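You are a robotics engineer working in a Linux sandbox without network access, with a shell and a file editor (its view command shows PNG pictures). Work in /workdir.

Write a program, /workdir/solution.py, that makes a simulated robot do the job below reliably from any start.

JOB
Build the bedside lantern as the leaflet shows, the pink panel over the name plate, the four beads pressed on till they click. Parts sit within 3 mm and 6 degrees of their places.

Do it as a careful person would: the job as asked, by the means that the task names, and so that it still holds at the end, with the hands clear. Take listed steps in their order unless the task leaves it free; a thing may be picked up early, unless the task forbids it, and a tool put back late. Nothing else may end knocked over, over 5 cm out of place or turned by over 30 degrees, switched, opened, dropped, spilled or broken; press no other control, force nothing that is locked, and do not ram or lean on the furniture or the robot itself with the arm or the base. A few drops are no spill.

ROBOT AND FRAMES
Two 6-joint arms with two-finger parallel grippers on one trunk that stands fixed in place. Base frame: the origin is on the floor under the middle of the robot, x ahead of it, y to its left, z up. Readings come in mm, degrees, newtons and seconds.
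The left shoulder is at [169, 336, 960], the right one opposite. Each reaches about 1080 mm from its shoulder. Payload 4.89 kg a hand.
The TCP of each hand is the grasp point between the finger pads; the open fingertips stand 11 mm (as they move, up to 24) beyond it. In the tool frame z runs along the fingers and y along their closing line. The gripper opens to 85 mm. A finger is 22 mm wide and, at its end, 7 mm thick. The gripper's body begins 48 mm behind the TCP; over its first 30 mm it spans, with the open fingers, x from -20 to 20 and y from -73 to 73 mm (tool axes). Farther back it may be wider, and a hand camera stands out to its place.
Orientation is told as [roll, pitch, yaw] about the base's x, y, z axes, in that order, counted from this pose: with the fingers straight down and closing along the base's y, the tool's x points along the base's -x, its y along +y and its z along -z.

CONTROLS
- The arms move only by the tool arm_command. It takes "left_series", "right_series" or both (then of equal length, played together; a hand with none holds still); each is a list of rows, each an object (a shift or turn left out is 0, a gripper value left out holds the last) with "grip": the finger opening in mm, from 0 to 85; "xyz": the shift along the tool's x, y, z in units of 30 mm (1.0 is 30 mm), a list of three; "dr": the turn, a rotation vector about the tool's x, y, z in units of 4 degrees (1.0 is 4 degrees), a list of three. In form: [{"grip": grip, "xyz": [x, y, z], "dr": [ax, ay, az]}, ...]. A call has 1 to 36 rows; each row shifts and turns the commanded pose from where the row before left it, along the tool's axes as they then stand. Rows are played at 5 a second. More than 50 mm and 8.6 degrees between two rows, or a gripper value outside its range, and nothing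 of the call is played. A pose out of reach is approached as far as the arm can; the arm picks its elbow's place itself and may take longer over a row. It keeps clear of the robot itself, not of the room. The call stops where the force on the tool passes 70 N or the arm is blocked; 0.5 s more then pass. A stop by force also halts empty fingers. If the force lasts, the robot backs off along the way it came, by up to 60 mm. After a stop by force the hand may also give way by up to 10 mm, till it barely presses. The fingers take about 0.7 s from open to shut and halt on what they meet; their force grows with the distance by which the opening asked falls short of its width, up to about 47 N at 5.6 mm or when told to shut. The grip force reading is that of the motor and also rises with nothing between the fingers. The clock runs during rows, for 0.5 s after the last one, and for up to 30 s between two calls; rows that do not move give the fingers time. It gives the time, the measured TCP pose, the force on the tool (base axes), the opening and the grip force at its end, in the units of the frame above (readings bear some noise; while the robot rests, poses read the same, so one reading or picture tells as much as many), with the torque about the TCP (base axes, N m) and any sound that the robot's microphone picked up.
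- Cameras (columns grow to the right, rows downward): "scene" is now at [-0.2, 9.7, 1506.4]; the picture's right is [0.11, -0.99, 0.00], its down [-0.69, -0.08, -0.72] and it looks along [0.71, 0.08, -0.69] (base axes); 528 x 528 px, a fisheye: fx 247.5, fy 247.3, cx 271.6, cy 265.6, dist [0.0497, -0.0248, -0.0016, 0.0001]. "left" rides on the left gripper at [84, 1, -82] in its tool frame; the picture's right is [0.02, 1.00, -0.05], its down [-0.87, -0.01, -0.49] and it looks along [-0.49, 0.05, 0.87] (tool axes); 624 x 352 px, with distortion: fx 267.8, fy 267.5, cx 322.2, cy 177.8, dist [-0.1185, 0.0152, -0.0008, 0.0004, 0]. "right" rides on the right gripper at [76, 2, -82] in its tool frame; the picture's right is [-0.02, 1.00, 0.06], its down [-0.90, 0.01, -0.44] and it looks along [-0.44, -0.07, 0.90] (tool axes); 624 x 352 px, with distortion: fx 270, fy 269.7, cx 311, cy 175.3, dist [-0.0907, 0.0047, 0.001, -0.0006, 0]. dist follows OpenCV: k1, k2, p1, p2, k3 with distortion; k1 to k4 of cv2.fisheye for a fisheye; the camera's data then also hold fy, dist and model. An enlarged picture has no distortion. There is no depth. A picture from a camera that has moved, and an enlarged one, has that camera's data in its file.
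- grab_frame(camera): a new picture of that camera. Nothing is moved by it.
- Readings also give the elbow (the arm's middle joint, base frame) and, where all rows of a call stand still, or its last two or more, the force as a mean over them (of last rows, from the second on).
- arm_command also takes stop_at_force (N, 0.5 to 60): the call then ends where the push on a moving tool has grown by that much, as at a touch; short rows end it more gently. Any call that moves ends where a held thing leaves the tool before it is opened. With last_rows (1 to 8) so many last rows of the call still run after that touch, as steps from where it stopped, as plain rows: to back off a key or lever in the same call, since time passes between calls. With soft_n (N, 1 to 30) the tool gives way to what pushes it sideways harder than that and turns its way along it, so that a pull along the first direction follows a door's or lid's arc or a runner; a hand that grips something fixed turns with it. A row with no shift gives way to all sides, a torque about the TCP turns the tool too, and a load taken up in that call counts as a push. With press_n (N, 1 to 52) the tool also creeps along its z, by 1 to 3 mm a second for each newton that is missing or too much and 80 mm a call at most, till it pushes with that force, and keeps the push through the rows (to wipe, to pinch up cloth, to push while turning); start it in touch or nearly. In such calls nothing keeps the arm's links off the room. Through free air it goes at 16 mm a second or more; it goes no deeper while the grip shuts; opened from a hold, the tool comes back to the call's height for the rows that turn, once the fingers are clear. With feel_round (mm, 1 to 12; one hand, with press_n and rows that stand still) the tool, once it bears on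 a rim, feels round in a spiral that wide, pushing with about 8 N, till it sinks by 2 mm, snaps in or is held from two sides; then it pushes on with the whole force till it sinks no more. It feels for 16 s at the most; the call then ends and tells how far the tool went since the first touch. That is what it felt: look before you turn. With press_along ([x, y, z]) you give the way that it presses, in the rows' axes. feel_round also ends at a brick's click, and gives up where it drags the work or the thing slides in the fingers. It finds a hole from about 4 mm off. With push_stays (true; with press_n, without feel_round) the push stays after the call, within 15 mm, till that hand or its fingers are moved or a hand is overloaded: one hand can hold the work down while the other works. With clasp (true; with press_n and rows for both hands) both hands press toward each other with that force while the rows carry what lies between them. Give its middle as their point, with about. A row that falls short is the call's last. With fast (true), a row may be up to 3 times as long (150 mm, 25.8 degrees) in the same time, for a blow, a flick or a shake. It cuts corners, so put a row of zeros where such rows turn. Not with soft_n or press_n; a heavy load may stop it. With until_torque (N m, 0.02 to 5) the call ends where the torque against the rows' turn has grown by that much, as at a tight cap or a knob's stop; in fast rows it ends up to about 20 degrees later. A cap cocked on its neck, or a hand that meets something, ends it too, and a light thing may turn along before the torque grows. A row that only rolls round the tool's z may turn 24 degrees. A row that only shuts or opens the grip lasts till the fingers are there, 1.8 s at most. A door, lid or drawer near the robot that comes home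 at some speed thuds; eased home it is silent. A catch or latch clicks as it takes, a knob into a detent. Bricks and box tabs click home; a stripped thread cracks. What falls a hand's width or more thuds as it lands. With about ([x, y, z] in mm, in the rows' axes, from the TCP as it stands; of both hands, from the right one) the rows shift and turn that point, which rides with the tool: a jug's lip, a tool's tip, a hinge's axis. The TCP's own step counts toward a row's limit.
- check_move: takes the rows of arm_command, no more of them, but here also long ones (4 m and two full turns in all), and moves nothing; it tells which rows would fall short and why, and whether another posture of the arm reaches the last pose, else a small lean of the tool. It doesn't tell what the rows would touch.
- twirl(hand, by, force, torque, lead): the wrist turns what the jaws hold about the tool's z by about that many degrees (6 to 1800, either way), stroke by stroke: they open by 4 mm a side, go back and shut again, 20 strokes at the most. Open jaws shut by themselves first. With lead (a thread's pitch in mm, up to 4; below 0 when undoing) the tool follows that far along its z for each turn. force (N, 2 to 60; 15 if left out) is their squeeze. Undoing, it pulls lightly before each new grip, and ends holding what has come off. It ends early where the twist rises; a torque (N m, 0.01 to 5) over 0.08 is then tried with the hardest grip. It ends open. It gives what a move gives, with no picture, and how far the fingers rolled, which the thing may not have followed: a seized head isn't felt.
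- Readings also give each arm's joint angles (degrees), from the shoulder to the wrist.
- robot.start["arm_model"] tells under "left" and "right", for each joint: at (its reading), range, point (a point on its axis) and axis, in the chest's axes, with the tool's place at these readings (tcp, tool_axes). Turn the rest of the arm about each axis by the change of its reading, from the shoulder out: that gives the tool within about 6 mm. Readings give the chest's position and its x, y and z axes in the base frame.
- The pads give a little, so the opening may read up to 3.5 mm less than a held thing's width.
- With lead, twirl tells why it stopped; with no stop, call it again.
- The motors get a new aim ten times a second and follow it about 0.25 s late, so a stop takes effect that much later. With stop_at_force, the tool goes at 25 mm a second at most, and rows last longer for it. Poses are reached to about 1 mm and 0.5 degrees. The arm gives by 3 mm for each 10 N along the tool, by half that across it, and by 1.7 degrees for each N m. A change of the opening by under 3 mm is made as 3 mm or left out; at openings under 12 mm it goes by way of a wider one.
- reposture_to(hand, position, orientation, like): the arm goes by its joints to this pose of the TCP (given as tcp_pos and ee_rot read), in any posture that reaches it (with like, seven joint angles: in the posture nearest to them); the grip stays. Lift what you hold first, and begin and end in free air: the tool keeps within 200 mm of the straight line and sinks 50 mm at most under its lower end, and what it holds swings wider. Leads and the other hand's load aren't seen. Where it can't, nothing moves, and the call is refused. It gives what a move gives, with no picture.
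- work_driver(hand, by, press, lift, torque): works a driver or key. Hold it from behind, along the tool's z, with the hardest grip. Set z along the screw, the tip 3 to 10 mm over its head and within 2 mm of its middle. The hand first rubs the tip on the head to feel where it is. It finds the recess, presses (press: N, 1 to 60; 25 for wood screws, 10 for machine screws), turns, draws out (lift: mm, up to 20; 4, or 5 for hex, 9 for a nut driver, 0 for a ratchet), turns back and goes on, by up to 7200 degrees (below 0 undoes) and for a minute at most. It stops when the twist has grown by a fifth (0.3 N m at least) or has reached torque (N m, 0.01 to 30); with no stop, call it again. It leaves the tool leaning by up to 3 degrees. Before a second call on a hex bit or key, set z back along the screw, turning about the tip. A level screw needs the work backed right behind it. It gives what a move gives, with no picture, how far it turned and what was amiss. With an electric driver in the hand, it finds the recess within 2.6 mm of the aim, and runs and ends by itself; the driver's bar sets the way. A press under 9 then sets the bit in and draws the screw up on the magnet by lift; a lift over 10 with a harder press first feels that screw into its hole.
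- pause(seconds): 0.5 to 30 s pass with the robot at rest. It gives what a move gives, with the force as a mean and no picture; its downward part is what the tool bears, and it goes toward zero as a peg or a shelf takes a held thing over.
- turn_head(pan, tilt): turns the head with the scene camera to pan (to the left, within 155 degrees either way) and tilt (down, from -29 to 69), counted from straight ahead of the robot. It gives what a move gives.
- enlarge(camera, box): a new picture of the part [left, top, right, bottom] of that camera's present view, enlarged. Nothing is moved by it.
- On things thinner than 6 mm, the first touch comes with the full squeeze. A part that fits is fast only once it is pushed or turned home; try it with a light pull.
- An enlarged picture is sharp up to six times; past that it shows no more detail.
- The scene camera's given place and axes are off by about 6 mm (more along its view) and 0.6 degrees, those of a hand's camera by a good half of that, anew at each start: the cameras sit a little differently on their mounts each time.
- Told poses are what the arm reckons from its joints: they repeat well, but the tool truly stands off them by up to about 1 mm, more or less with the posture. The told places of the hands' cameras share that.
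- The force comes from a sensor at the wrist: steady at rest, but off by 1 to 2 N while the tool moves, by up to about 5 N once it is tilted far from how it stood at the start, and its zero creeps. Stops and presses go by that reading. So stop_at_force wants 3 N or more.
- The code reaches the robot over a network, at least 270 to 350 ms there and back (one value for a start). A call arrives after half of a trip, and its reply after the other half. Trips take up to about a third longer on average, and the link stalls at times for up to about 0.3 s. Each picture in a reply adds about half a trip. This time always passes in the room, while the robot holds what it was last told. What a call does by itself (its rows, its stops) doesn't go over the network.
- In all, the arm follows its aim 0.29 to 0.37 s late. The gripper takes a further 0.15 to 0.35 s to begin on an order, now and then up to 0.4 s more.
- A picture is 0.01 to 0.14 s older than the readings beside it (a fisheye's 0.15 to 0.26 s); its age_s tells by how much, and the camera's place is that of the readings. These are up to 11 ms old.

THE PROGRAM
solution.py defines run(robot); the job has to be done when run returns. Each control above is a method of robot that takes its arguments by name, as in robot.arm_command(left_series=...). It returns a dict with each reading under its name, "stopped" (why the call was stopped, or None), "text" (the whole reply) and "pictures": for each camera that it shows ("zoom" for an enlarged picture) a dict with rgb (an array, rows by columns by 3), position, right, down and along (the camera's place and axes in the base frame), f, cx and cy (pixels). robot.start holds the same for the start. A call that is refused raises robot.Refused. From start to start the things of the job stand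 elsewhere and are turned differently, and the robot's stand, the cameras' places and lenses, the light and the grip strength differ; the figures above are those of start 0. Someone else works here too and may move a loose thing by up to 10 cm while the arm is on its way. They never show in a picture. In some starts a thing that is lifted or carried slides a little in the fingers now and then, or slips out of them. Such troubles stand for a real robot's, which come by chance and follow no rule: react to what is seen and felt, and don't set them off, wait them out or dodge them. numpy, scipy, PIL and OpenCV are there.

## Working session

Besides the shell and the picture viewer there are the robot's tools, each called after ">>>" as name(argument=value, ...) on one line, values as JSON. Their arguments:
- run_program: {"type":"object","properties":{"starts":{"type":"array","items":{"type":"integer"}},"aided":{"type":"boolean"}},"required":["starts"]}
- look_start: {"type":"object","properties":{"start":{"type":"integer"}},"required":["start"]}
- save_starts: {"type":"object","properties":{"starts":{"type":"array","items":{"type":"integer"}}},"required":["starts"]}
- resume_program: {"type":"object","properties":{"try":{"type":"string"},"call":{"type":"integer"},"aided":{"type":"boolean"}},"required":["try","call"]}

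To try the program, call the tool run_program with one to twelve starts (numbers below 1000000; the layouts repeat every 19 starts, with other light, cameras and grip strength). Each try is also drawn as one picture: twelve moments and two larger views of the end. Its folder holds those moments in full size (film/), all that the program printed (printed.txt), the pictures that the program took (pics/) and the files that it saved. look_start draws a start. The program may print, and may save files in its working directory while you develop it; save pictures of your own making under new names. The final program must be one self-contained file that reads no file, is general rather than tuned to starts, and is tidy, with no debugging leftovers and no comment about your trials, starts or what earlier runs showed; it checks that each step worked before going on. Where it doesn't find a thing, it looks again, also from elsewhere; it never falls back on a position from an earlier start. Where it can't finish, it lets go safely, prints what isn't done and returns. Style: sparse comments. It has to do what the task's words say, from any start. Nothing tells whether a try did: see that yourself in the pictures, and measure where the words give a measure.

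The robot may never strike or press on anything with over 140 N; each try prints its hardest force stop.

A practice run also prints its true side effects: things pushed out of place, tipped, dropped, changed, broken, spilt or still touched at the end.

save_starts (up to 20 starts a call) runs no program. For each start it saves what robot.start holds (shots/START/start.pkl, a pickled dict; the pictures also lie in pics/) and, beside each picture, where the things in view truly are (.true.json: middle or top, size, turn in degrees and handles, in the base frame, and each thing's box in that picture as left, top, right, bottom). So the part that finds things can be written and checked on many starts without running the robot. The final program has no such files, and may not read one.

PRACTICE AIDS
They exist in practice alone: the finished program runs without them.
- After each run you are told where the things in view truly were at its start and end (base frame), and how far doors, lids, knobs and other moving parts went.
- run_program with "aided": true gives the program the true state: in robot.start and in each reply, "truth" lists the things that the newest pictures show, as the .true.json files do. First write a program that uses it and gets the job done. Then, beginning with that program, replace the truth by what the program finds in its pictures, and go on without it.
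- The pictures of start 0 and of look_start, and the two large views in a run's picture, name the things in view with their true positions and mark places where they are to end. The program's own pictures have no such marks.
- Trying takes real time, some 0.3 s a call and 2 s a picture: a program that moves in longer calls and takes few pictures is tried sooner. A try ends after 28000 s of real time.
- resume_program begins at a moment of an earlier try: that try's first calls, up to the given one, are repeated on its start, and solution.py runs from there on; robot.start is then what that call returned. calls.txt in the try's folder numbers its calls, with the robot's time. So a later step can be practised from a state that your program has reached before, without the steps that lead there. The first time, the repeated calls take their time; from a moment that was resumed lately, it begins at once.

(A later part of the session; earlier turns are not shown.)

```bash
cd /workdir && cat src/e_robot.py dev/z_dev.py
```

```text
# The robot

class Setback(Exception):
    """An attempt went wrong and may be made again."""


class Camera:
    def __init__(self, robot, name):
        self.robot, self.name, self.lens = robot, name, robot.start["pictures"][name]
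        self.correction, self.gains, self.hue_shift = np.eye(4), np.ones(3), 0.0

    def frame(self, told, points, blockers=()):
        """An enlarged picture that just holds the points."""
        lens, local = self.lens, apply(inv(told @ self.correction), points)
        slopes = local[:, :2] / np.maximum(local[:, 2:], 5.0)
        radius = norm(slopes, axis=1, keepdims=True) + 1e-9
        bent = np.arctan(radius) if lens.get("model") == "fisheye" else np.minimum(radius, 1.6)
        bent = bent * (1 + lens["dist"][0] * bent ** 2 + lens["dist"][1] * bent ** 4)
        extent = np.array(lens["rgb"].shape[1::-1])
        pixels = np.clip((lens["cx"], lens["cy"]) + lens["f"] * slopes * bent / radius, 0, extent)
        half = extent / 2 * np.clip((np.ptp(pixels, axis=0) / extent).max(), 0.18, 1)
        middle = np.clip((pixels.min(0) + pixels.max(0)) / 2, half, extent - half)
        corners = np.round([*(middle - half), *(middle + half)]).astype(int).tolist()
        return View(self.robot.enlarge(camera=self.name, box=corners)["pictures"]["zoom"], self, blockers)

    def balance(self, view):
        """Takes out the colour cast by the picture's near-grey parts and its wood."""
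        pixels, gains = view.picture["rgb"][::4, ::4].reshape(-1, 3) + 1.0, np.ones(3)
        for tolerance in (0.35, 0.2, 0.15):
            even = pixels / gains
            grey = pixels[(np.ptp(even, axis=1) < tolerance * even.max(1)) & (abs(pixels.max(1) - 155) < 90)]
            if len(grey):
                gains = np.median(grey / grey.mean(1, keepdims=True), 0)
        self.gains = gains / TABLE_TINT
        view.refresh()
        hue, saturation, value = view.hsv.reshape(-1, 3).T
        wood = hue[(hue < 34) & (saturation > 0.3) & (saturation < 0.6) & (value > 0.15)]
        self.hue_shift = float(np.median(wood)) - 20 if len(wood) else 0.0


class Head:
    def __init__(self, robot):
        self.robot, self.camera = robot, Camera(robot, "scene")
        self.told = camera_pose(self.camera.lens)

    def turn(self, pan, tilt):
        self.robot.turn_head(pan=pan, tilt=tilt)
        self.told = camera_pose(self.robot.grab_frame(camera="scene")["pictures"]["scene"])

    def look(self, points):
        return self.camera.frame(self.told, points)


class Arm:
    REACH, ROLL = 808.0, 170.0

    def __init__(self, robot, name):
        self.robot, self.name, self.camera = robot, name, Camera(robot, name)
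        self.side = 1 if name == "left" else -1
        self.root = np.array([60.0, 420.0 * self.side, 960.0])
        self.home = pose(400, 560 * self.side, 1110, yaw=30 * self.side)
        self.least_opening, self.clicks = None, 0
        self.read(robot.start)
        self.mount = inv(self.pose) @ camera_pose(self.camera.lens)

    def read(self, reply):
        self.pose = pose(*reply[self.name + "_tcp_pos"], *reply[self.name + "_ee_rot"])
        self.opening, self.force = reply[self.name + "_opening"], np.array(reply[self.name + "_ft_force"])

    def look(self, points):
        return self.camera.frame(self.pose @ self.mount, points, [(hand_model(self.opening)[:7], self.pose)])

    def posture(self, hand):
        """The arm's stretch, the heading of its plane and its wrist's roll for a pose of the hand."""
        wrist = apply(hand, (0, 0, 242)) - self.root
        radius = np.sqrt(max(wrist[:2] @ wrist[:2] - 134 ** 2, 1))
        azimuth = heading(wrist) + self.side * heading((radius, 134))
        x, y, z = (pose(yaw=-azimuth) @ hand)[:3, :3].T
        out = np.array([z[2], 0, -z[0]]) / np.hypot(z[0], z[2])
        return norm((radius, 0, wrist[2]) - 100 * out), azimuth, heading((out @ x, -out @ y))

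    def reaches(self, *hands):
        return all(200 < stretch < self.REACH and abs(roll) < self.ROLL
                   for stretch, _, roll in map(self.posture, hands))

    def nearest(self, hand):
        """A pose to look from, drawn in and turned as far as the arm needs."""
        for _ in range(6):
            stretch, azimuth, roll = self.posture(hand)
            pull = apply(pose(yaw=azimuth), (np.clip(stretch, 210, self.REACH - 2) - stretch, 0, 0))
            hand = pose(*pull) @ hand @ pose(yaw=np.clip(roll, 2 - self.ROLL, self.ROLL - 2) - roll)
        return hand

    def coordinates(self, hand):
        _, azimuth, roll = self.posture(hand)
        yaw = azimuth + roll + wrap(yaw_of(hand) - azimuth - roll)
        return np.r_[hand[:3, 3], turn_vector(hand @ pose(yaw=-yaw)), yaw]

    def line(self, start, end, step):
        """Poses along a straight line, turning the way that the wrist's range allows."""
        first = self.coordinates(start)
        change = self.coordinates(end) - first
        count = int(max(norm(change[:3]) / step, norm(change[3:]) / 8.2)) + 1
        poses = []
        for q in first + change * np.arange(1, count + 1)[:, None] / count:
            T = pose(*q[:3], yaw=q[6])
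            T[:3, :3] = Rotation.from_rotvec(q[3:6], degrees=True).as_matrix() @ T[:3, :3]
            poses.append(T)
        return poses

    def play(self, rows, **options):
        """Plays rows; tells whether they ran to their end."""
        for first in range(0, len(rows), 36):
            reply = self.robot.arm_command(**{self.name + "_series": rows[first:first + 36]}, **options)
            self.read(reply)
            self.clicks += "click" in reply["text"].lower()
            if self.least_opening is not None and self.opening < self.least_opening:
                self.least_opening = None
                raise Setback("the part slipped out of the fingers")
            if reply["stopped"]:
                return False
        return True

    def follow(self, poses, grip=None, **options):
        rows, flip = [], np.array([-1, 1, -1])
        for before, after in zip([self.pose, *poses], [*poses, poses[-1]]):
            change = inv(before) @ after
            rows.append({"xyz": (flip * change[:3, 3] / 30).tolist(), "dr": (flip * turn_vector(change) / 4).tolist()})
        if grip is not None:
            rows[0]["grip"] = float(grip)
        return self.play(rows, **options)

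    def move(self, *goals, step=45.0, grip=None):
        poses = []
        for start, goal in zip([self.pose, *goals], goals):
            poses += self.line(start, goal, step) + [goal]
        if not self.follow(poses, grip):
            raise Setback("the arm was stopped on its way")

    def feel(self, goal, force, step=5.0):
        """Moves until the push has grown by the force; tells whether it did."""
        return not self.follow(self.line(self.pose, goal, step), stop_at_force=force)

    def grip(self, opening):
        self.least_opening = None
        self.play([{"grip": float(opening)}, {}])


import pickle, time, traceback
np.set_printoptions(precision=2, suppress=True, linewidth=200, legacy='1.25')
LOG = []; STATE = dict(clock=0, truth=[]); SUMMARY = []
class Rec:
    def __init__(s, r): s.r = r; s.start = r.start; s.Refused = r.Refused; LOG.append(dict(call='start', args={}, out=_slim(r.start)))
    def __getattr__(s, n):
        def f(**k):
            o = getattr(s.r, n)(**k)
            LOG.append(dict(call=n, args=k, out=_slim(o)))
            if 'clock' in o: STATE['clock'] = o['clock']
            if o.get('pictures'): STATE['truth'] = o.get('truth', [])
            if n == 'arm_command':
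                extra = [l[:150] for l in o['text'].split('\n') if l.strip() and 'by as much as was asked' not in l and not l.startswith(('left', 'right', 'clock', 'chest', 'head'))]
                if extra: trace('    says', extra)
            return o
        return f
def _slim(o): return {a: (b if a != 'pictures' else {c: {x: y for x, y in p.items() if x != 'rgb'} for c, p in b.items()}) for a, b in o.items()}
def trace(*a, check=None):
    if check is not None:
        c = [t for t in STATE['truth'] if 'size' in t and (t['name'].split()[0] if t['name'].endswith('panel') else t['name'].split()[-1]) == check.kind]
        if c:
            m = check.middle + (0, 0, 2.85 * check.size * (check.kind == 'base'))
            t = min(c, key=lambda t: norm(t['centre'] - m)); a += ('| err', m - t['centre'], 'tilt', t['tilt'])
    if str(a[0]).isupper(): SUMMARY.append('%d %s' % (len(LOG) - 1, ' '.join(map(str, a))[:110]))
    print(len(LOG) - 1, '%.0fs' % STATE['clock'], *a)
_run = run
def run(robot):
    try: _run(Rec(robot))
    except Exception as e: print(traceback.format_exc()); SUMMARY.append('CRASH %r' % e)
    finally:
        pickle.dump(LOG, open('log.pkl', 'wb')); print('\n' * 2500); print('; '.join(SUMMARY)[:600], 'cpu %.0f' % time.process_time())
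import sys
_frame = Camera.frame
def frame(self, *a, **k):
    v = _frame(self, *a, **k); v.log = LOG[-1]; b = STATE.get('b'); w = b and b.world
    v.log['cam'] = (self.correction.copy(), self.gains.copy(), self.hue_shift); v.log['ov'] = []
    if w:
        d = lambda t: t and dict(kind=t.kind, size=t.size, pose=t.pose.copy(), slot=t.slot, sure=t.sure)
        v.log['world'] = dict(base=d(w.base), held=d(w.held), level=w.level, in_hand=getattr(b, 'in_hand', None), **{n: [d(t) for t in getattr(w, n)] for n in ('fitted', 'loose', 'fixtures')})
    return v
Camera.frame = frame
_init = Builder.__init__
def init(self, r): _init(self, r); STATE['b'] = self
Builder.__init__ = init
_fit = fit
def fit(items, *a, **k):
    x, O = _fit(items, *a, **k)
    if sys._getframe(2).f_code.co_name != 'discover':
        for o, it in zip(O, items):
            if len(o.points) and hasattr(o, 'edges') and hasattr(o.view, 'log'):
                T = it[2](x); o.view.log['ov'].append(np.c_[o.view.project(apply(T, o.points)), (abs(o.misses(T)) < np.maximum(1.2, .5 / o.grain)) * o.trust].astype(np.float32))
    return x, O
```

```bash
cd /workdir && cat src/f_build.py
```

```text
# The job

Plan = collections.namedtuple("Plan", "cost arm thing spin grasp slot")


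def lowest(model, T):
    return min(apply(T, solid.points)[:, 2].min() for solid in model)


def backed(hand, distance):
    """The hand drawn up between its own jaws."""
    up = np.array([0, 0, 1.0]) - hand[:3, 1] * hand[2, 1]
    return pose(*(up * distance)) @ hand


class Builder:
    def __init__(self, robot):
        self.robot, self.head = robot, Head(robot)
        self.arms = [Arm(robot, "left"), Arm(robot, "right")]
        self.world, self.active = None, None
        self.measured, self.steps = [], []

    # Moving about

    def bodies(self, arm, hand, opening):
        held = self.world.held
        return [(hand_model(opening), hand)] + ([(held.model, hand @ self.in_hand)] if held else [])

    def travel(self, arm, goal, opening=None):
        """Goes up, across and down, as low as leaves good room; the other arm makes way first."""
        if self.active not in (None, arm):
            self.travel(self.active, self.active.home)
        self.active = None if goal is arm.home else arm
        cloud = self.world.cloud()
        load = self.bodies(arm, np.eye(4), max(arm.opening, opening or 0))
        routes = []
        for height in np.arange(min(arm.pose[2, 3], goal[2, 3]), self.world.level + 480, 20):
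            start, end = (arm.nearest(raised(T, height - T[2, 3])) if height > T[2, 3] + 1 else T
                          for T in (arm.pose, goal))
            room = min(clearance([(model, T @ offset) for model, offset in load], cloud)
                       for T in [start, *arm.line(start, end, 25)])
            routes.append((room - height / 100, start, end))
            if room > min(25, 3 + 0.25 * gap(start, end) + 0.4 * norm(turn_vector(inv(start) @ end))):
                routes = routes[-1:]
                break
        _, start, end = max(routes, key=lambda route: route[0])
        if opening is not None and gap(start, arm.pose) > 1 and abs(opening - arm.opening) > 3:
            arm.move(start)
        arm.move(*[T for T in (start, end) if gap(T, arm.pose) > 1 and T is not goal], goal, grip=opening)
        if gap(arm.pose, goal) > 1.5:
            arm.move(goal)

    def park(self):
        if self.active:
            self.travel(self.active, self.active.home)

    # Getting ready

    def find_base(self):
        wide = self.head.look(box((420, 1250), (-560, 560), (TABLE_GUESS,)))
        self.head.camera.balance(wide)
        level = self.world.level if self.world else TABLE_GUESS
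        found = [entry for size in (0.88, 0.96, 1.04, 1.12)
                 for entry in guesses(wide, "base", size, standing("base"), level, 3)]
        for _, base in sorted(found, key=lambda entry: -entry[0])[:6]:
            view = self.head.look(base.around(90))
            self.head.camera.balance(view)

            def place(x):
                return base.pose @ pose(*x[:2], yaw=x[2]) @ scaling(1 + x[3])

            x, (outline,) = fit([(view, base.model, place, ())], (8, 8, 5, 0.08), 8)
            trace("base", base.pose[:3, 3], base.size, x, outline.support(place(x)), outline.support(place(x), 1))
            if outline.support(place(x)) > 0.55 and outline.support(place(x), 1) > 0.4:
                return Thing("base", base.size * (1 + x[3]), base.pose @ pose(*x[:2], yaw=x[2])), view
        raise Setback("the base can't be found")

    def adjust(self, views, mount, spread, reach):
        """Fits how the views' camera sits and the base's pose and size, within the given spreads."""
        camera, base = views[0].camera, self.world.base
        before = camera.correction
        for pieces, distance in ((1, reach), (None, 3)):
            def placer(view, start=base.pose):
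                return lambda x: (view.pose @ inv(pose(*x[:6])) @ view.inverse
                                  @ start @ pose(*x[6:9], yaw=x[9]) @ scaling(1 + x[10]))

            for view in views:
                view.refresh()
            items = [(view, base.model[:pieces], placer(view), ()) for view in views]
            x, outlines = fit(items, (*mount, *spread), distance)
            supports = [outline.support(item[2](x)) for outline, item in zip(outlines, items) if outline.visible > 0.3]
            camera.correction = camera.correction @ pose(*x[:6])
            base = Thing("base", base.size * (1 + x[10]), base.pose @ pose(*x[6:9], yaw=x[9]))
        trace("adjust", camera.name, camera.correction[:3, 3], turn_vector(camera.correction), base.pose[:3, 3], "%.4f" % base.size, np.array(supports))
        if min(supports, default=0) < 0.5:
            camera.correction = before
            raise Setback("the base isn't where it was seen")
        self.world.base = base

    def touch_base(self, arm):
        """Sets the shut fingers down inside the ring; gives how much higher the base is than thought."""
        top = apply(self.world.base.pose, (0, 0, BASE_TOP * self.world.size))
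        outward = arm.posture(pose(*top))[1]
        hands = [pose(*top, pitch=-lean, yaw=outward) @ pose(z=tip_length(0)) for lean in range(0, 36, 5)]
        hand = next((hand for hand in hands if arm.reaches(raised(hand, -15), raised(hand, 30))), None)
        if hand is None:
            raise Setback("the base is out of reach")
        self.travel(arm, raised(hand, 18), 0)
        if not arm.feel(raised(hand, -15), 4, 3):
            raise Setback("the base wasn't felt")
        return lowest(hand_model(0), arm.pose) - top[2]

    def measure_base(self, arm):
        """Looks at the base from all round and touches it, which also shows how the hand's camera sits."""
        world = self.world
        sides = sorted((pose(yaw=yaw) for yaw in (0, 90, 180, 270)),
                       key=lambda side: arm.posture(world.base.pose @ side)[2])
        views = []
        for side, back, height in zip(sides, (70, 35, 70, 35), (290, 215, 290, 215)):
            self.travel(arm, arm.nearest(world.base.pose @ side @ pose(-back, 0, height)), 0)
            views.append(arm.look(world.base.around(15 if self.measured else 45)))
        arm.camera.balance(views[0])
        doubt = (5, 5, 3, 2, 0.002) if self.measured else (20, 20, 20, 3, 0.05)
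        self.adjust(views, (3, 3, 0, 0.3, 0.3, 0.4), doubt, 35)
        rise = self.touch_base(arm)
        trace("rise", rise)
        arm.move(raised(arm.pose, 40))
        if abs(rise) > 12:
            raise Setback("the base wasn't felt where it was seen")
        world.base.pose = raised(world.base.pose, rise)
        arm.camera.correction = inv(views[0].told) @ raised(views[0].told @ arm.camera.correction, rise)
        for side in reversed(sides):
            hand = world.base.pose @ side @ pose(z=95)
            if gap(arm.nearest(hand), hand) < 5:
                arm.move(arm.nearest(hand))
                views.append(arm.look(world.base.around(3)))
        self.adjust(views, (3, 3, 1, 0.4, 0.4, 0.4), (2, 2, 0, 1, 0.02), 3)
        self.plate_side(views)
        return len(views) > len(sides)

    def plate_side(self, views):
        """Turns the base's frame so that the name plate faces its -y."""
        base, scores = self.world.base, {}
        patch = box(np.linspace(-15, 15, 9), (-BASE_HALF - 0.6,), (12, 14, 16)) * base.size
        for yaw, view in itertools.product((0, 90, 180, 270), views):
            T = base.pose @ pose(yaw=yaw)
            sight = apply(inv(T), view.eye) - patch.mean(0)
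            if -sight[1] > 0.12 * norm(sight) and view.shows(view.project(apply(T, patch))).all():
                left, middle, right = (sample(view.rgb, view.project(apply(T, patch + (x * base.size, 0, 0)))).mean()
                                       for x in (-45, 0, 45))
                scores.setdefault(yaw, []).append(np.log(middle / max(left, right)))
        ranked = sorted((np.mean(scores.get(yaw, 0.25)), yaw) for yaw in (0, 90, 180, 270))
        trace("plate", ranked)
        if ranked[-1][0] - ranked[-2][0] < 0.15:
            raise Setback("the name plate can't be made out")
        base.pose = base.pose @ pose(yaw=ranked[-1][1])

    def survey(self):
        """With the head's camera: the leaflet, the parts and their trays."""
        world = self.world
        view = self.head.look(box((520, 1300), (-620, 620), (world.level, world.level + 100)))
        for _ in range(2):
            score, (x, y, yaw) = find_leaflet(view, world.level)
            leaflet = Thing("leaflet", 1.0, pose(x, y, world.level, yaw=yaw))
            last, view = view, None if _ else self.head.look(leaflet.around(25))
        self.panels = read_leaflet(last, sheet_pose(x, y, world.level, yaw))
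        if score < 0.5 or not self.panels:
            raise Setback("the leaflet can't be read")
        world.fixtures, world.loose = [leaflet], []
        for side in (1, -1):
            area = box((-190, 170), (110 * side, 480 * side), (0, 130))
            world.discover(self.head.look(area + world.base.pose[:3, 3]))
        world.add_trays()

    def better_place(self):
        """The shift that brings the base within easy reach of both arms, staying between the trays."""
        world = self.world
        middle = world.base.pose[:3, 3]

        def strain(shift):
            return sum(max(0, norm((middle + shift - arm.root)[:2]) - 805) for arm in self.arms)

        if strain(0) < 12:
            return np.zeros(3)
        cloud = world.cloud(world.base)
        stock = np.vstack([thing.points for thing in world.things])
        edges = ConvexHull(stock[:, :2]).equations
        best = (strain(0), np.zeros(3))
        for shift in box(np.arange(-220, 1, 10), np.arange(-120, 121, 10), (0,)):
            cost = strain(shift) + 0.2 * norm(shift)
            inside = (edges @ (*(middle + shift)[:2], 1)).max() < 0 and (middle + shift)[0] > stock[:, 0].min() + 50
            if inside and cost < best[0]:
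                room = min(clearance([(world.base.model[:1], pose(*(shift * share)) @ world.base.pose)], cloud)
                           for share in (0.25, 0.5, 0.75, 1))
                best = min(best, (cost + 4 * max(0, 15 - room), shift), key=lambda entry: entry[0])
        return best[1]

    def bring_near(self):
        """Slides the bare base to a better place by its ring, if need be; tells whether it did."""
        shift = self.better_place()
        if not shift.any():
            return False
        trace("shift", shift)
        arm = min(self.arms, key=lambda arm: norm(self.world.base.pose[:3, 3] - arm.root))
        self.touch_base(arm)
        arm.move(raised(arm.pose, 1))
        slack = 11 * shift / norm(shift)
        start = arm.pose
        arm.feel(pose(*(shift + slack)) @ start, 15)
        self.world.base.pose = pose(*((arm.pose - start)[:2, 3] - slack[:2])) @ self.world.base.pose
        arm.move(pose(*(-slack / 2)) @ arm.pose, raised(pose(*(-slack / 2)) @ arm.pose, 40))
        return True

    def get_ready(self):
        """Finds everything, brings the base within reach and measures it with both hands."""
        base, seen = self.find_base()
        if self.measured:
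            base = Thing("base", self.world.size, base.pose)
        self.world = world = World(base)
        self.survey()
        for arm in sorted(self.arms, key=lambda arm: norm(base.pose[:3, 3] - arm.root)):
            if arm not in self.measured and self.measure_base(arm):
                self.measured.append(arm)
            if seen:
                self.park()
                self.adjust([seen], (5, 5, 8, 0.6, 0.6, 0.3), (0, 0, 0, 0, 0), 35)
                self.survey()
                seen = None
                if self.bring_near() and arm not in self.measured and self.measure_base(arm):
                    self.measured.append(arm)
        size = world.size
        corners = [pose(x * PITCH * size, y * PITCH * size) for x, y in CORNERS]
        roof = (BASE_TOP - TENON + POST_TOP) * size
        self.steps = [("candle", pose(z=BASE_TOP * size)),
                      *(("post", raised(corner, (BASE_TOP - TENON) * size)) for corner in corners),
                      *((colour, pose(yaw=side) @ pose(0, -PITCH * size, BASE_TOP * size)) for colour, side in self.panels),
                      ("roof", pose(z=roof)),
                      *(("bead", raised(corner, roof + ROOF_PLATE * size)) for corner in corners)]

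    # Fetching

    def overlook(self, spot, turn=0.0, half=150.0):
        """A view down on a part of the table by the nearer hand."""
        arm = min(self.arms, key=lambda arm: norm(spot[:2] - arm.root[:2]) - 60 * (arm is self.active))
        area = pose(*spot[:2], self.world.level)
        self.travel(arm, arm.nearest(area @ pose(yaw=arm.posture(area)[1] + turn) @ pose(-30, 0, 310)), 85)
        return arm.look(apply(area, lathe((half, 0), (0.8 * half, 120))))

    def search(self, kind):
        world = self.world
        mates = ("roof", *PANELS) if kind in ("roof", *PANELS) else ("candle", "post", "bead")
        name = "panel tray" if "roof" in mates else "post tray"
        spots = [thing.pose[:3, 3] for thing in world.fixtures if thing.kind == name]
        spots += [thing.middle for thing in world.loose if thing.kind in mates][:1]
        spots += list(box((-110, 110), (0, 300, -300), (0,)) + world.base.pose[:3, 3])
        for spot, turn in itertools.product(spots[:1], (0, 90, -90)):
            view = self.overlook(spot, turn)
            world.track(view, 10)
            world.discover(view)
            if not any(part.kind in mates for part in world.fitted):
                world.add_trays()
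            if world.known(kind):
                return
        raise Setback("it can't be found")

    def opening_for(self, kind):
        return KINDS[kind].width * self.world.size + (10 if kind == "bead" else 18)

    def headroom(self, thing, hand):
        """How far the hand has to rise from a grip till its fingertips are over the thing."""
        return thing.points[:, 2].max() + 10 - lowest(hand_model(0)[:2], hand)

    def hover(self, kind, hand):
        """Where the hand waits before it sets a part in, so that its camera sees the part and the place."""
        aside = {"candle": (25, 0, 35), "post": (25, 0, 55), "roof": (45, 0, 35), "bead": (8, 0, 26)}
        x, y, z = np.multiply(aside.get(kind, (0, 13, 142)), self.world.size)
        outward = np.sign(apply(inv(hand), self.world.base.pose[:3, 3])[1] * -1)
        return pose(*apply(pose(yaw=yaw_of(hand)), (x, y * outward, z))) @ hand

    def plan(self, kind, slot):
        """The best hand, part and grip, with the slot turned as that hand should take it."""
        world, spec, plans = self.world, KINDS[kind], []
        fingers, spins = hand_model(self.opening_for(kind)), np.arange(0, 360, max(spec.symmetry, 15))
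        whole = world.cloud()

        def cost(arm, hand, higher, cloud):
            if not arm.reaches(hand, higher):
                return np.inf
            room = clearance([(fingers, hand)], cloud[norm(cloud[:, :2] - hand[:2, 3], axis=1) < 250])
            stretch, _, roll = arm.posture(higher)
            return (40 * np.clip(1 - room / 12, 0, 2) ** 2 + 200 * (room < 0.5) + abs(roll) / 40
                    + max(0, stretch - 770) / 4)

        def facing(hand):
            outward = -apply(inv(hand), world.base.pose[:3, 3])[0]
            return {"post": 12 * (outward < 0)}.get(kind, 0)

        for lean, shift, higher in ((0, 0, 0), (0, 4, 0), (0, -4, 0), (0, 0, 5), (-12, 2, 0), (12, -2, 0), (-24, 4, 0), (24, -4, 0)):
            handicap = abs(lean) + 3 * abs(shift) + 6 * higher
            if plans and min(plan.cost for plan in plans) < 60 + handicap * (lean != 0) * 3:
                break
            tips = spec.tips * world.size + higher + 11 * abs(np.sin(np.radians(lean)))
            grasp = pose(shift, 0, tips, pitch=lean) @ pose(z=tip_length(spec.width * world.size))
            for arm in self.measured:
                hands = [world.base.pose @ slot @ pose(yaw=spin) @ grasp for spin in spins]
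                setting, turn = min((cost(arm, hand, self.hover(kind, hand), whole) + facing(hand), spin)
                                    for hand, spin in zip(hands, spins))
                for thing in world.known(kind) if setting < np.inf else ():
                    cloud = world.cloud(thing)
                    hands = [thing.pose @ pose(yaw=spin) @ grasp for spin in spins]
                    taking, spin = min((cost(arm, hand, raised(hand, self.headroom(thing, hand)), cloud), spin)
                                       for hand, spin in zip(hands, spins))
                    away = norm(thing.middle - arm.root) / 15
                    if taking < np.inf:
                        plans.append(Plan(handicap + setting + taking + away - 35, arm, thing, pose(yaw=spin), grasp, slot @ pose(yaw=turn)))
        if not plans:
            raise Setback("it is out of reach")
        return min(plans, key=lambda plan: plan.cost)

    def fetch(self, kind, slot):
        """Takes up a part of that kind; gives the plan that was followed."""
        world = self.world
        if not world.known(kind):
            self.search(kind)
        plan = self.plan(kind, slot)
        _, arm, thing, spin, grasp, _ = plan
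        hand, opening = thing.pose @ spin @ grasp, self.opening_for(kind)
        trace("fetch", kind, arm.name, "cost %.0f" % plan.cost, thing.pose[:3, 3], "yaw %.0f lean %.0f" % (yaw_of(hand), tilt_of(hand)))
        headroom = self.headroom(thing, hand)
        self.travel(arm, arm.nearest(raised(hand @ pose(y=22), headroom + 70)), opening)
        views = [arm.look(thing.around(50))]
        world.track(views[0], 8)
        world.discover(views[0])
        if not thing.sure or thing not in world.loose:
            raise Setback("it isn't where it was seen")
        self.travel(arm, backed(thing.pose @ spin @ grasp, headroom))
        views.append(arm.look(thing.around(12)))
        thing.refit(views, world.things, 4, 2)
        _, support = thing.refit(views[1:], world.things, 1, 0)
        trace("  seen", thing.pose[:3, 3], turn_vector(thing.pose @ pose(yaw=-yaw_of(thing.pose))), "%.2f" % support, check=thing)
        hand = thing.pose @ spin @ grasp
        if support < 0.45:
            thing.sure = False
            raise Setback("it isn't where it was seen")
        if gap(arm.pose, backed(hand, headroom)) > 1.5:
            arm.move(backed(hand, headroom))
        if arm.feel(hand, 5):
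            arm.move(backed(hand, headroom))
            raise Setback("the fingers met something")
        arm.grip(0)
        width = KINDS[kind].width * world.size
        if not max(width - 4, 1.2) < arm.opening < width + 2:
            arm.grip(opening)
            arm.move(backed(hand, headroom))
            thing.sure = False
            raise Setback("the grip missed")
        x, _, z = (inv(arm.pose) @ thing.pose)[:3, 3]
        self.in_hand = inv(grasp)
        self.in_hand[:3, 3] = x, 0, z
        world.loose.remove(thing)
        world.held, arm.least_opening = thing, arm.opening / 2
        arm.move(backed(arm.pose, 30), step=15)
        return plan

    # Fitting

    def sight_held(self, arm, view):
        """Fits how the part sits between the fingers."""
        thing, pivot = self.world.held, pose(z=-10)
        start = self.in_hand

        def place(x):
            return arm.pose @ pivot @ pose(*x) @ inv(pivot) @ start

        turn = 1.5 if thing.kind == "roof" else 0.2
        x, outlines = fit([(view, thing.model, place, ())], (2, 0.4, 2, 0.2, 2, turn), 5)
        thing.pose = place(x)
        self.in_hand = inv(arm.pose) @ thing.pose
        trace("  held", x, "%.2f/%.2f" % judge(outlines, thing.pose), check=thing)

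    def find_lantern(self, arm):
        """Finds the lantern again after it has been moved."""
        world = self.world
        trace("LANTERN LOST")
        for turn in (0, 60, -60, 120):
            over = pose(*world.base.pose[:3, 3], yaw=yaw_of(arm.pose) + turn) @ pose(40, 0, 320)
            self.travel(arm, arm.nearest(over))
            if world.find_lantern(arm.look(world.base.around(110))):
                return
        raise Setback("the lantern can't be found")

    def insert(self, arm, slot):
        """One try at setting the held part into its slot; tells whether it went home."""
        world, thing = self.world, self.world.held
        entry = KINDS[thing.kind].entry * world.size
        self.travel(arm, self.hover(thing.kind, world.base.pose @ slot @ inv(self.in_hand)))
        thing.pose = arm.pose @ self.in_hand
        half = {"bead": 12, "post": 35}.get(thing.kind, 55) * world.size
        view = arm.look(np.vstack([thing.around(4), apply(world.base.pose @ slot, slab(half, entry, entry))]))
        self.sight_held(arm, view)
        if not world.sight_lantern(view):
            self.find_lantern(arm)
            return False
        mouth = world.mouth(slot) @ inv(self.in_hand)
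        home = mouth if thing.kind == "bead" else world.base.pose @ slot @ inv(self.in_hand)
        trace("  mouth", (inv(home) @ mouth)[:3, 3], "%.1f" % yaw_of(inv(home) @ mouth), check=world.base)
        arm.move(raised(mouth, max(arm.pose[2, 3] - mouth[2, 3] - 5, entry + 8)), raised(mouth, entry + 4), step=15)
        stopped = arm.feel(raised(mouth, max(entry - 6, -2)), 5, 2)
        if not stopped and entry > 20:
            stopped = arm.feel(raised(home, 4), 8)
        if not stopped:
            stopped = arm.feel(raised(home, -5), 5, 2)
        short = arm.pose[2, 3] - home[2, 3]
        trace("  inserted", stopped, "short %.1f" % short, arm.force)
        if thing.kind == "bead" and short < entry - 2:
            clicks = arm.clicks
            arm.feel(raised(home, -20), 52, 2)
            short = arm.pose[2, 3] - home[2, 3]
            trace("  pressed", arm.clicks - clicks, "short %.1f" % short, arm.force)
        thing.pose = arm.pose @ self.in_hand
        if stopped and short < 3 and world.sight_lantern(arm.look(np.vstack([thing.points, world.base.points]))):
            return True
        trace("RETRY", thing.kind, stopped, "%.1f" % short)
        arm.move(raised(arm.pose, entry + 8 - short), step=15)
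        return False

    def mount(self, kind, slot):
        world = self.world
        plan = self.fetch(kind, slot)
        arm, thing = plan.arm, plan.thing
        if not any(self.insert(arm, plan.slot) for _ in range(3)):
            trace("GAVE UP", kind)
        arm.grip(self.opening_for(kind))
        thing.slot, thing.pose = slot, world.base.pose @ slot
        world.held = None
        world.fitted.append(thing)
        arm.move(raised(arm.pose, self.headroom(thing, arm.pose) + 30))
        world.sight_lantern(arm.look(thing.around(40)))
        trace("  placed", (inv(world.base.pose @ slot) @ thing.pose)[:3, 3], "tilt %.1f" % tilt_of(thing.pose), check=thing)

    def build(self):
        for arm in self.arms:
            arm.move(arm.home)
        self.head.turn(0, 45)
        for _ in range(4):
            try:
                self.get_ready()
                break
            except Setback as setback:
                trace("SETBACK", setback)
                self.park()
        while self.steps:
            kind, slot = self.steps[0]
            for attempt in range(4):
                try:
                    if not attempt and kind in ("candle", self.panels[0][0]):
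                        self.search(kind)
                    self.mount(kind, slot)
                    break
                except Setback as setback:
                    trace("SETBACK", kind, setback)
                    self.world.held = None
                    if "be found" in str(setback):
                        break
            self.steps.pop(0)
        self.park()


def run(robot):
    Builder(robot).build()
```

```bash
cd /workdir && cat dev/off.py ov.py dev/calls.py; cat runs/008_start13/calls.txt | head -20; ls runs/008_start13 runs/008_start13/film
```

```text
import sys,glob,pickle,json,time
for _f in sorted(glob.glob('/workdir/src/[a-y]_*.py')): exec(compile(open(_f).read(),_f,'exec'))
np.set_printoptions(precision=2,suppress=True,linewidth=170)
class Cam:
    def __init__(s): s.correction=np.eye(4); s.gains=np.ones(3); s.hue_shift=0
def balance0(v):
    p=v.picture['rgb'][::4,::4].reshape(-1,3).astype(float); g=np.ones(3)
    for t in(.35,.2,.15):
        q=p/g; m=(np.ptp(q,axis=1)<t*q.max(1))&(q.max(1)>70)&(p.max(1)<245); g=np.median(p[m]/p[m].mean(1,keepdims=True),0)
    v.camera.gains=g/[1.025,1.02,.955]; v.refresh()
    h=v.hsv.reshape(-1,3); m=(h[:,0]<34)&(h[:,1]>.3)&(h[:,1]<.6)&(h[:,2]>.15); v.camera.hue_shift=np.median(h[m,0])-20; v.refresh()
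def pics(d):
    L=pickle.load(open(d+'/log.pkl','rb')); fs=sorted(glob.glob(d+'/pics/*_zoom.png'),key=lambda f:int(f.split('/')[-1].split('_')[0])); out=[]; last=None
    cams={c:Cam() for c in('left','right','scene')}
    for l in L:
        if 'clock' in l['out']: last=l['out']
        if l['call']=='enlarge':
            f=fs[len(out)]; p=dict(l['out']['pictures']['zoom']); p['rgb']=cv2.imread(f)[...,::-1]
            c=l['args']['camera']; v=View(p,cams[c]); v.tag=l['tag']; v.file=f; v.name=c; v.read=last; v.truth=l['out'].get('truth'); out.append(v)
            if c!='scene':
                v.H=pose(*last[c+'_tcp_pos'],*last[c+'_ee_rot']); v.op=last[c+'_opening']; v.blockers=[(hand_model(v.op)[:7],v.H)]
    done=set()
    for v in out:
        if v.name not in done and v.tag in('sbase','cal','base0','posts','bead'): balance0(v); done.add(v.name)
    for v in out: v.refresh()
    return out
def truth(d):
    L=pickle.load(open(d+'/log.pkl','rb')); T=[]
    for l in L:
        for t in l['out'].get('truth',[]):
            if not any(u['name']==t['name'] and norm(np.subtract(u['centre'],t['centre']))<5 for u in T): T.append(t)
    return T
def tp(t): return pose(t['centre'][0],t['centre'][1],t['foot_top_z'][0],yaw=t['yaw'])
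def draw(v,ots,sc=1):
    im=cv2.resize(np.ascontiguousarray(v.rgb[...,::-1]*1.25).clip(0,255).astype(np.uint8),None,fx=sc,fy=sc,interpolation=cv2.INTER_CUBIC)
    for o,T in ots:
        if not len(o.points): continue
        ok=(abs(o.misses(T))<np.maximum(1.2,.5/o.grain))*o.trust if hasattr(o,'edges') else np.ones(len(o.points))
        for u,k in zip(v.project(apply(T,o.points)),ok):
            if abs(u).max()<3000: cv2.circle(im,tuple((((u+.5)*sc-.5)*16).astype(int).tolist()),14,(0,255,0) if k>.6 else (0,255,255) if k>.15 else (255,0,255),-1,cv2.LINE_AA,shift=4)
    return im
def show(ims,n=3,sc=1):
    ims=[cv2.resize(i,None,fx=sc,fy=sc,interpolation=cv2.INTER_AREA) for i in ims]
    h=max(i.shape[0] for i in ims); w=max(i.shape[1] for i in ims)
    ims=[np.pad(i,((0,h-i.shape[0]),(0,w-i.shape[1]),(0,0))) for i in ims]
    while len(ims)%n: ims.append(ims[0]*0)
    cv2.imwrite('/workdir/m.jpg',np.vstack([np.hstack(ims[i:i+n]) for i in range(0,len(ims),n)]),[1,90])
def calib(V,h,B,s,tags=('cal',)):
    M=model_of('base',s); vs=[v for v in V if v.name==h and v.tag in tags]
    pl=lambda v:(lambda x:v.told@inv(pose(*x[:6]))@inv(v.told)@B@pose(*x[6:9],yaw=x[9])@scaling(1+x[10]))
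    x,O=fit([(v,M,pl(v),[]) for v in vs],[3,3,4,.4,.4,.4,5,5,.3,3,.03],10)
    sup=[o.support(pl(v)(x)) for o,v in zip(O,vs)]
    vs[0].camera.correction=pose(*x[:6])
    for v in V:
        if v.name==h: v.refresh()
    return B@pose(*x[6:9],yaw=x[9]),s*(1+x[10]),x,sup
import os
if os.path.exists('/workdir/m.jpg'): os.remove('/workdir/m.jpg')
def trace(*a): print(*a)
def scene_cal(V,b):
    u=[v for v in V if v.tag=='sbase'][0]; M=model_of('base',b['size'][0]/132)
    for k in range(2):
        x,O=fit([(u,M,lambda x:u.pose@inv(pose(*x))@u.inverse@tp(b),[])],[4,4,6,.5,.5,.5],25 if k==0 else 5)
        u.camera.correction=u.camera.correction@pose(*x); u.refresh()
    for v in V: v.refresh()
def kind_of(t):
    n=t['name']
    return n.split()[0] if n.endswith('panel') else n.split()[-1]
def err(th,T):
    c=[t for t in T if kind_of(t)==th.kind.split()[-1]]
    if not c: return None
    m=th.middle if th.kind in KINDS else th.pose[:3,3]
    t=min(c,key=lambda t:norm(t['centre']-m)); return m-t['centre'],wrap(yaw_of(th.pose)-t['yaw'],KINDS[th.kind].symmetry if th.kind in KINDS else 360)
def lab(v):
    C=dict(wood=(30,70,130),brass=(0,170,255),red=(0,0,255),pink=(255,100,255),yellow=(0,255,255),green=(0,200,0),blue=(255,80,0))
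    im=np.zeros(v.rgb.shape)
    for k,c in C.items(): m=v.mask(k)[...,None]; im=im*(1-m)+m*c
    return im.astype(np.uint8)
import re
class Run:
    def __init__(s,d):
        s.d='/workdir/runs/'+d; s.L=pickle.load(open(s.d+'/log.pkl','rb')); s.txt=open(s.d+'/printed.txt').read()
        fs=sorted(glob.glob(s.d+'/pics/*_zoom.png'),key=lambda f:int(f.split('/')[-1].split('_')[0]))
        s.files=dict(zip([i for i,l in enumerate(s.L) if l['call']=='enlarge'],fs)); s.cams={}
    def at(s,pat): return [int(m.split()[0]) for m in s.txt.split('\n') if re.search(pat,m) and re.match(r'\d+ \d+s',m)]
    def pic(s,i):
        p=dict(s.L[i]['out']['pictures']['zoom']); p['rgb']=cv2.imread(s.files[i])[...,::-1]; return p
    def view(s,i):
        l=s.L[i]; n=l['args']['camera']; c=Cam()
        if 'cam' in l: c.correction,c.gains,c.hue_shift=l['cam']
        else:
            if n not in s.cams:
                m=re.findall(r'adjust %s \[(.*?)\] \[(.*?)\]'%n,s.txt)[-1]; c.correction=pose(*map(float,m[0].split()),*map(float,m[1].split()))
                balance0(View(s.pic([j for j in s.files if s.L[j]['args']['camera']==n][n=='scene']),c)); s.cams[n]=c
            c=s.cams[n]
        v=View(s.pic(i),c); v.name=n; v.truth=[t for t in l['out'].get('truth',[]) if 'size' in t]; v.log=l
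        if n!='scene':
            r=[x['out'] for x in s.L[:i] if 'clock' in x['out']][-1]; v.H=pose(*r[n+'_tcp_pos'],*r[n+'_ee_rot']); v.op=r[n+'_opening']; v.blockers=[(hand_model(v.op)[:7],v.H)]
        return v
    @property
    def size(s): return float(re.findall(r'adjust .*\] (\d\.\d{4}) ',s.txt)[-1])
    def world(s,i):
        w=s.L[i]['world']
        def T(d):
            if not d: return None
            t=Thing(d['kind'],d['size'],d['pose'].copy(),d['slot']); t.sure=d['sure']; return t
        W=World(T(w['base'])); W.held=T(w['held']); W.in_hand=w['in_hand']
        for n in('fitted','loose','fixtures'): setattr(W,n,[T(d) for d in w[n]])
        return W
exec(open('/workdir/dev/off.py').read())
# ov.py ncols scale run call call ... run call ...
ims=[]
for a in sys.argv[3:]:
    if '_' in a: R=Run(a); name=a; continue
    i=max(j for j in R.files if j<=int(a)); v=R.view(i); im=draw(v,[])
    for P in v.log.get('ov',[]):
        for x,y,k in P:
            if max(abs(x),abs(y))<3000: cv2.circle(im,(int(x*16),int(y*16)),13,(0,255,0) if k>.6 else (0,255,255) if k>.15 else (255,0,255),-1,cv2.LINE_AA,shift=4)
    cv2.putText(im,name[4:]+' %d'%i,(3,14),0,.5,(255,255,0),1); ims.append(im)
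show(ims,int(sys.argv[1]),float(sys.argv[2]))
import sys,pickle,numpy as np
L=pickle.load(open('/workdir/runs/'+sys.argv[1]+'/log.pkl','rb'))
for r in sys.argv[2:]:
  a,_,b=r.partition('-')
  for i in range(int(a),int(b or a)+1):
    l=L[i]; o=l['out']; k=l['args']
    if l['call']!='arm_command': print(i,l['call'],k.get('camera')); continue
    h='left' if 'left_series' in k else 'right'; rows=k[h+'_series']
    print(i,'%.1f'%o['clock'],h[0],len(rows),np.round(np.sum([r.get('xyz',[0,0,0]) for r in rows],0)*30,1).tolist(),{a:b for a,b in k.items() if 'series' not in a} or '','->',o[h+'_tcp_pos'],o[h+'_ee_rot'],'F',o[h+'_ft_force'],'op',o[h+'_opening'],(o['stopped'] or '')[:18])
1 3.1 s arm_command
2 6.1 s arm_command
3 7.5 s turn_head
4 7.8 s grab_frame
5 8.3 s enlarge
6 9.7 s enlarge
7 10.2 s enlarge
8 11.1 s enlarge
9 11.9 s enlarge
10 13.1 s enlarge
11 18.7 s arm_command
12 20.3 s arm_command
13 20.6 s enlarge
14 24.7 s arm_command
15 25.0 s enlarge
16 28.8 s arm_command
17 29.1 s enlarge
18 33.0 s arm_command
19 33.3 s enlarge
20 39.7 s arm_command
runs/008_start13:
calls.txt
film
film.png
log.pkl
pics
printed.txt
solution.py

runs/008_start13/film:
00_0s.png
01_19s.png
02_57s.png
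03_97s.png
04_135s.png
05_173s.png
06_234s.png
07_290s.png
08_361s.png
09_447s.png
10_584s.png
11_715s.png
```

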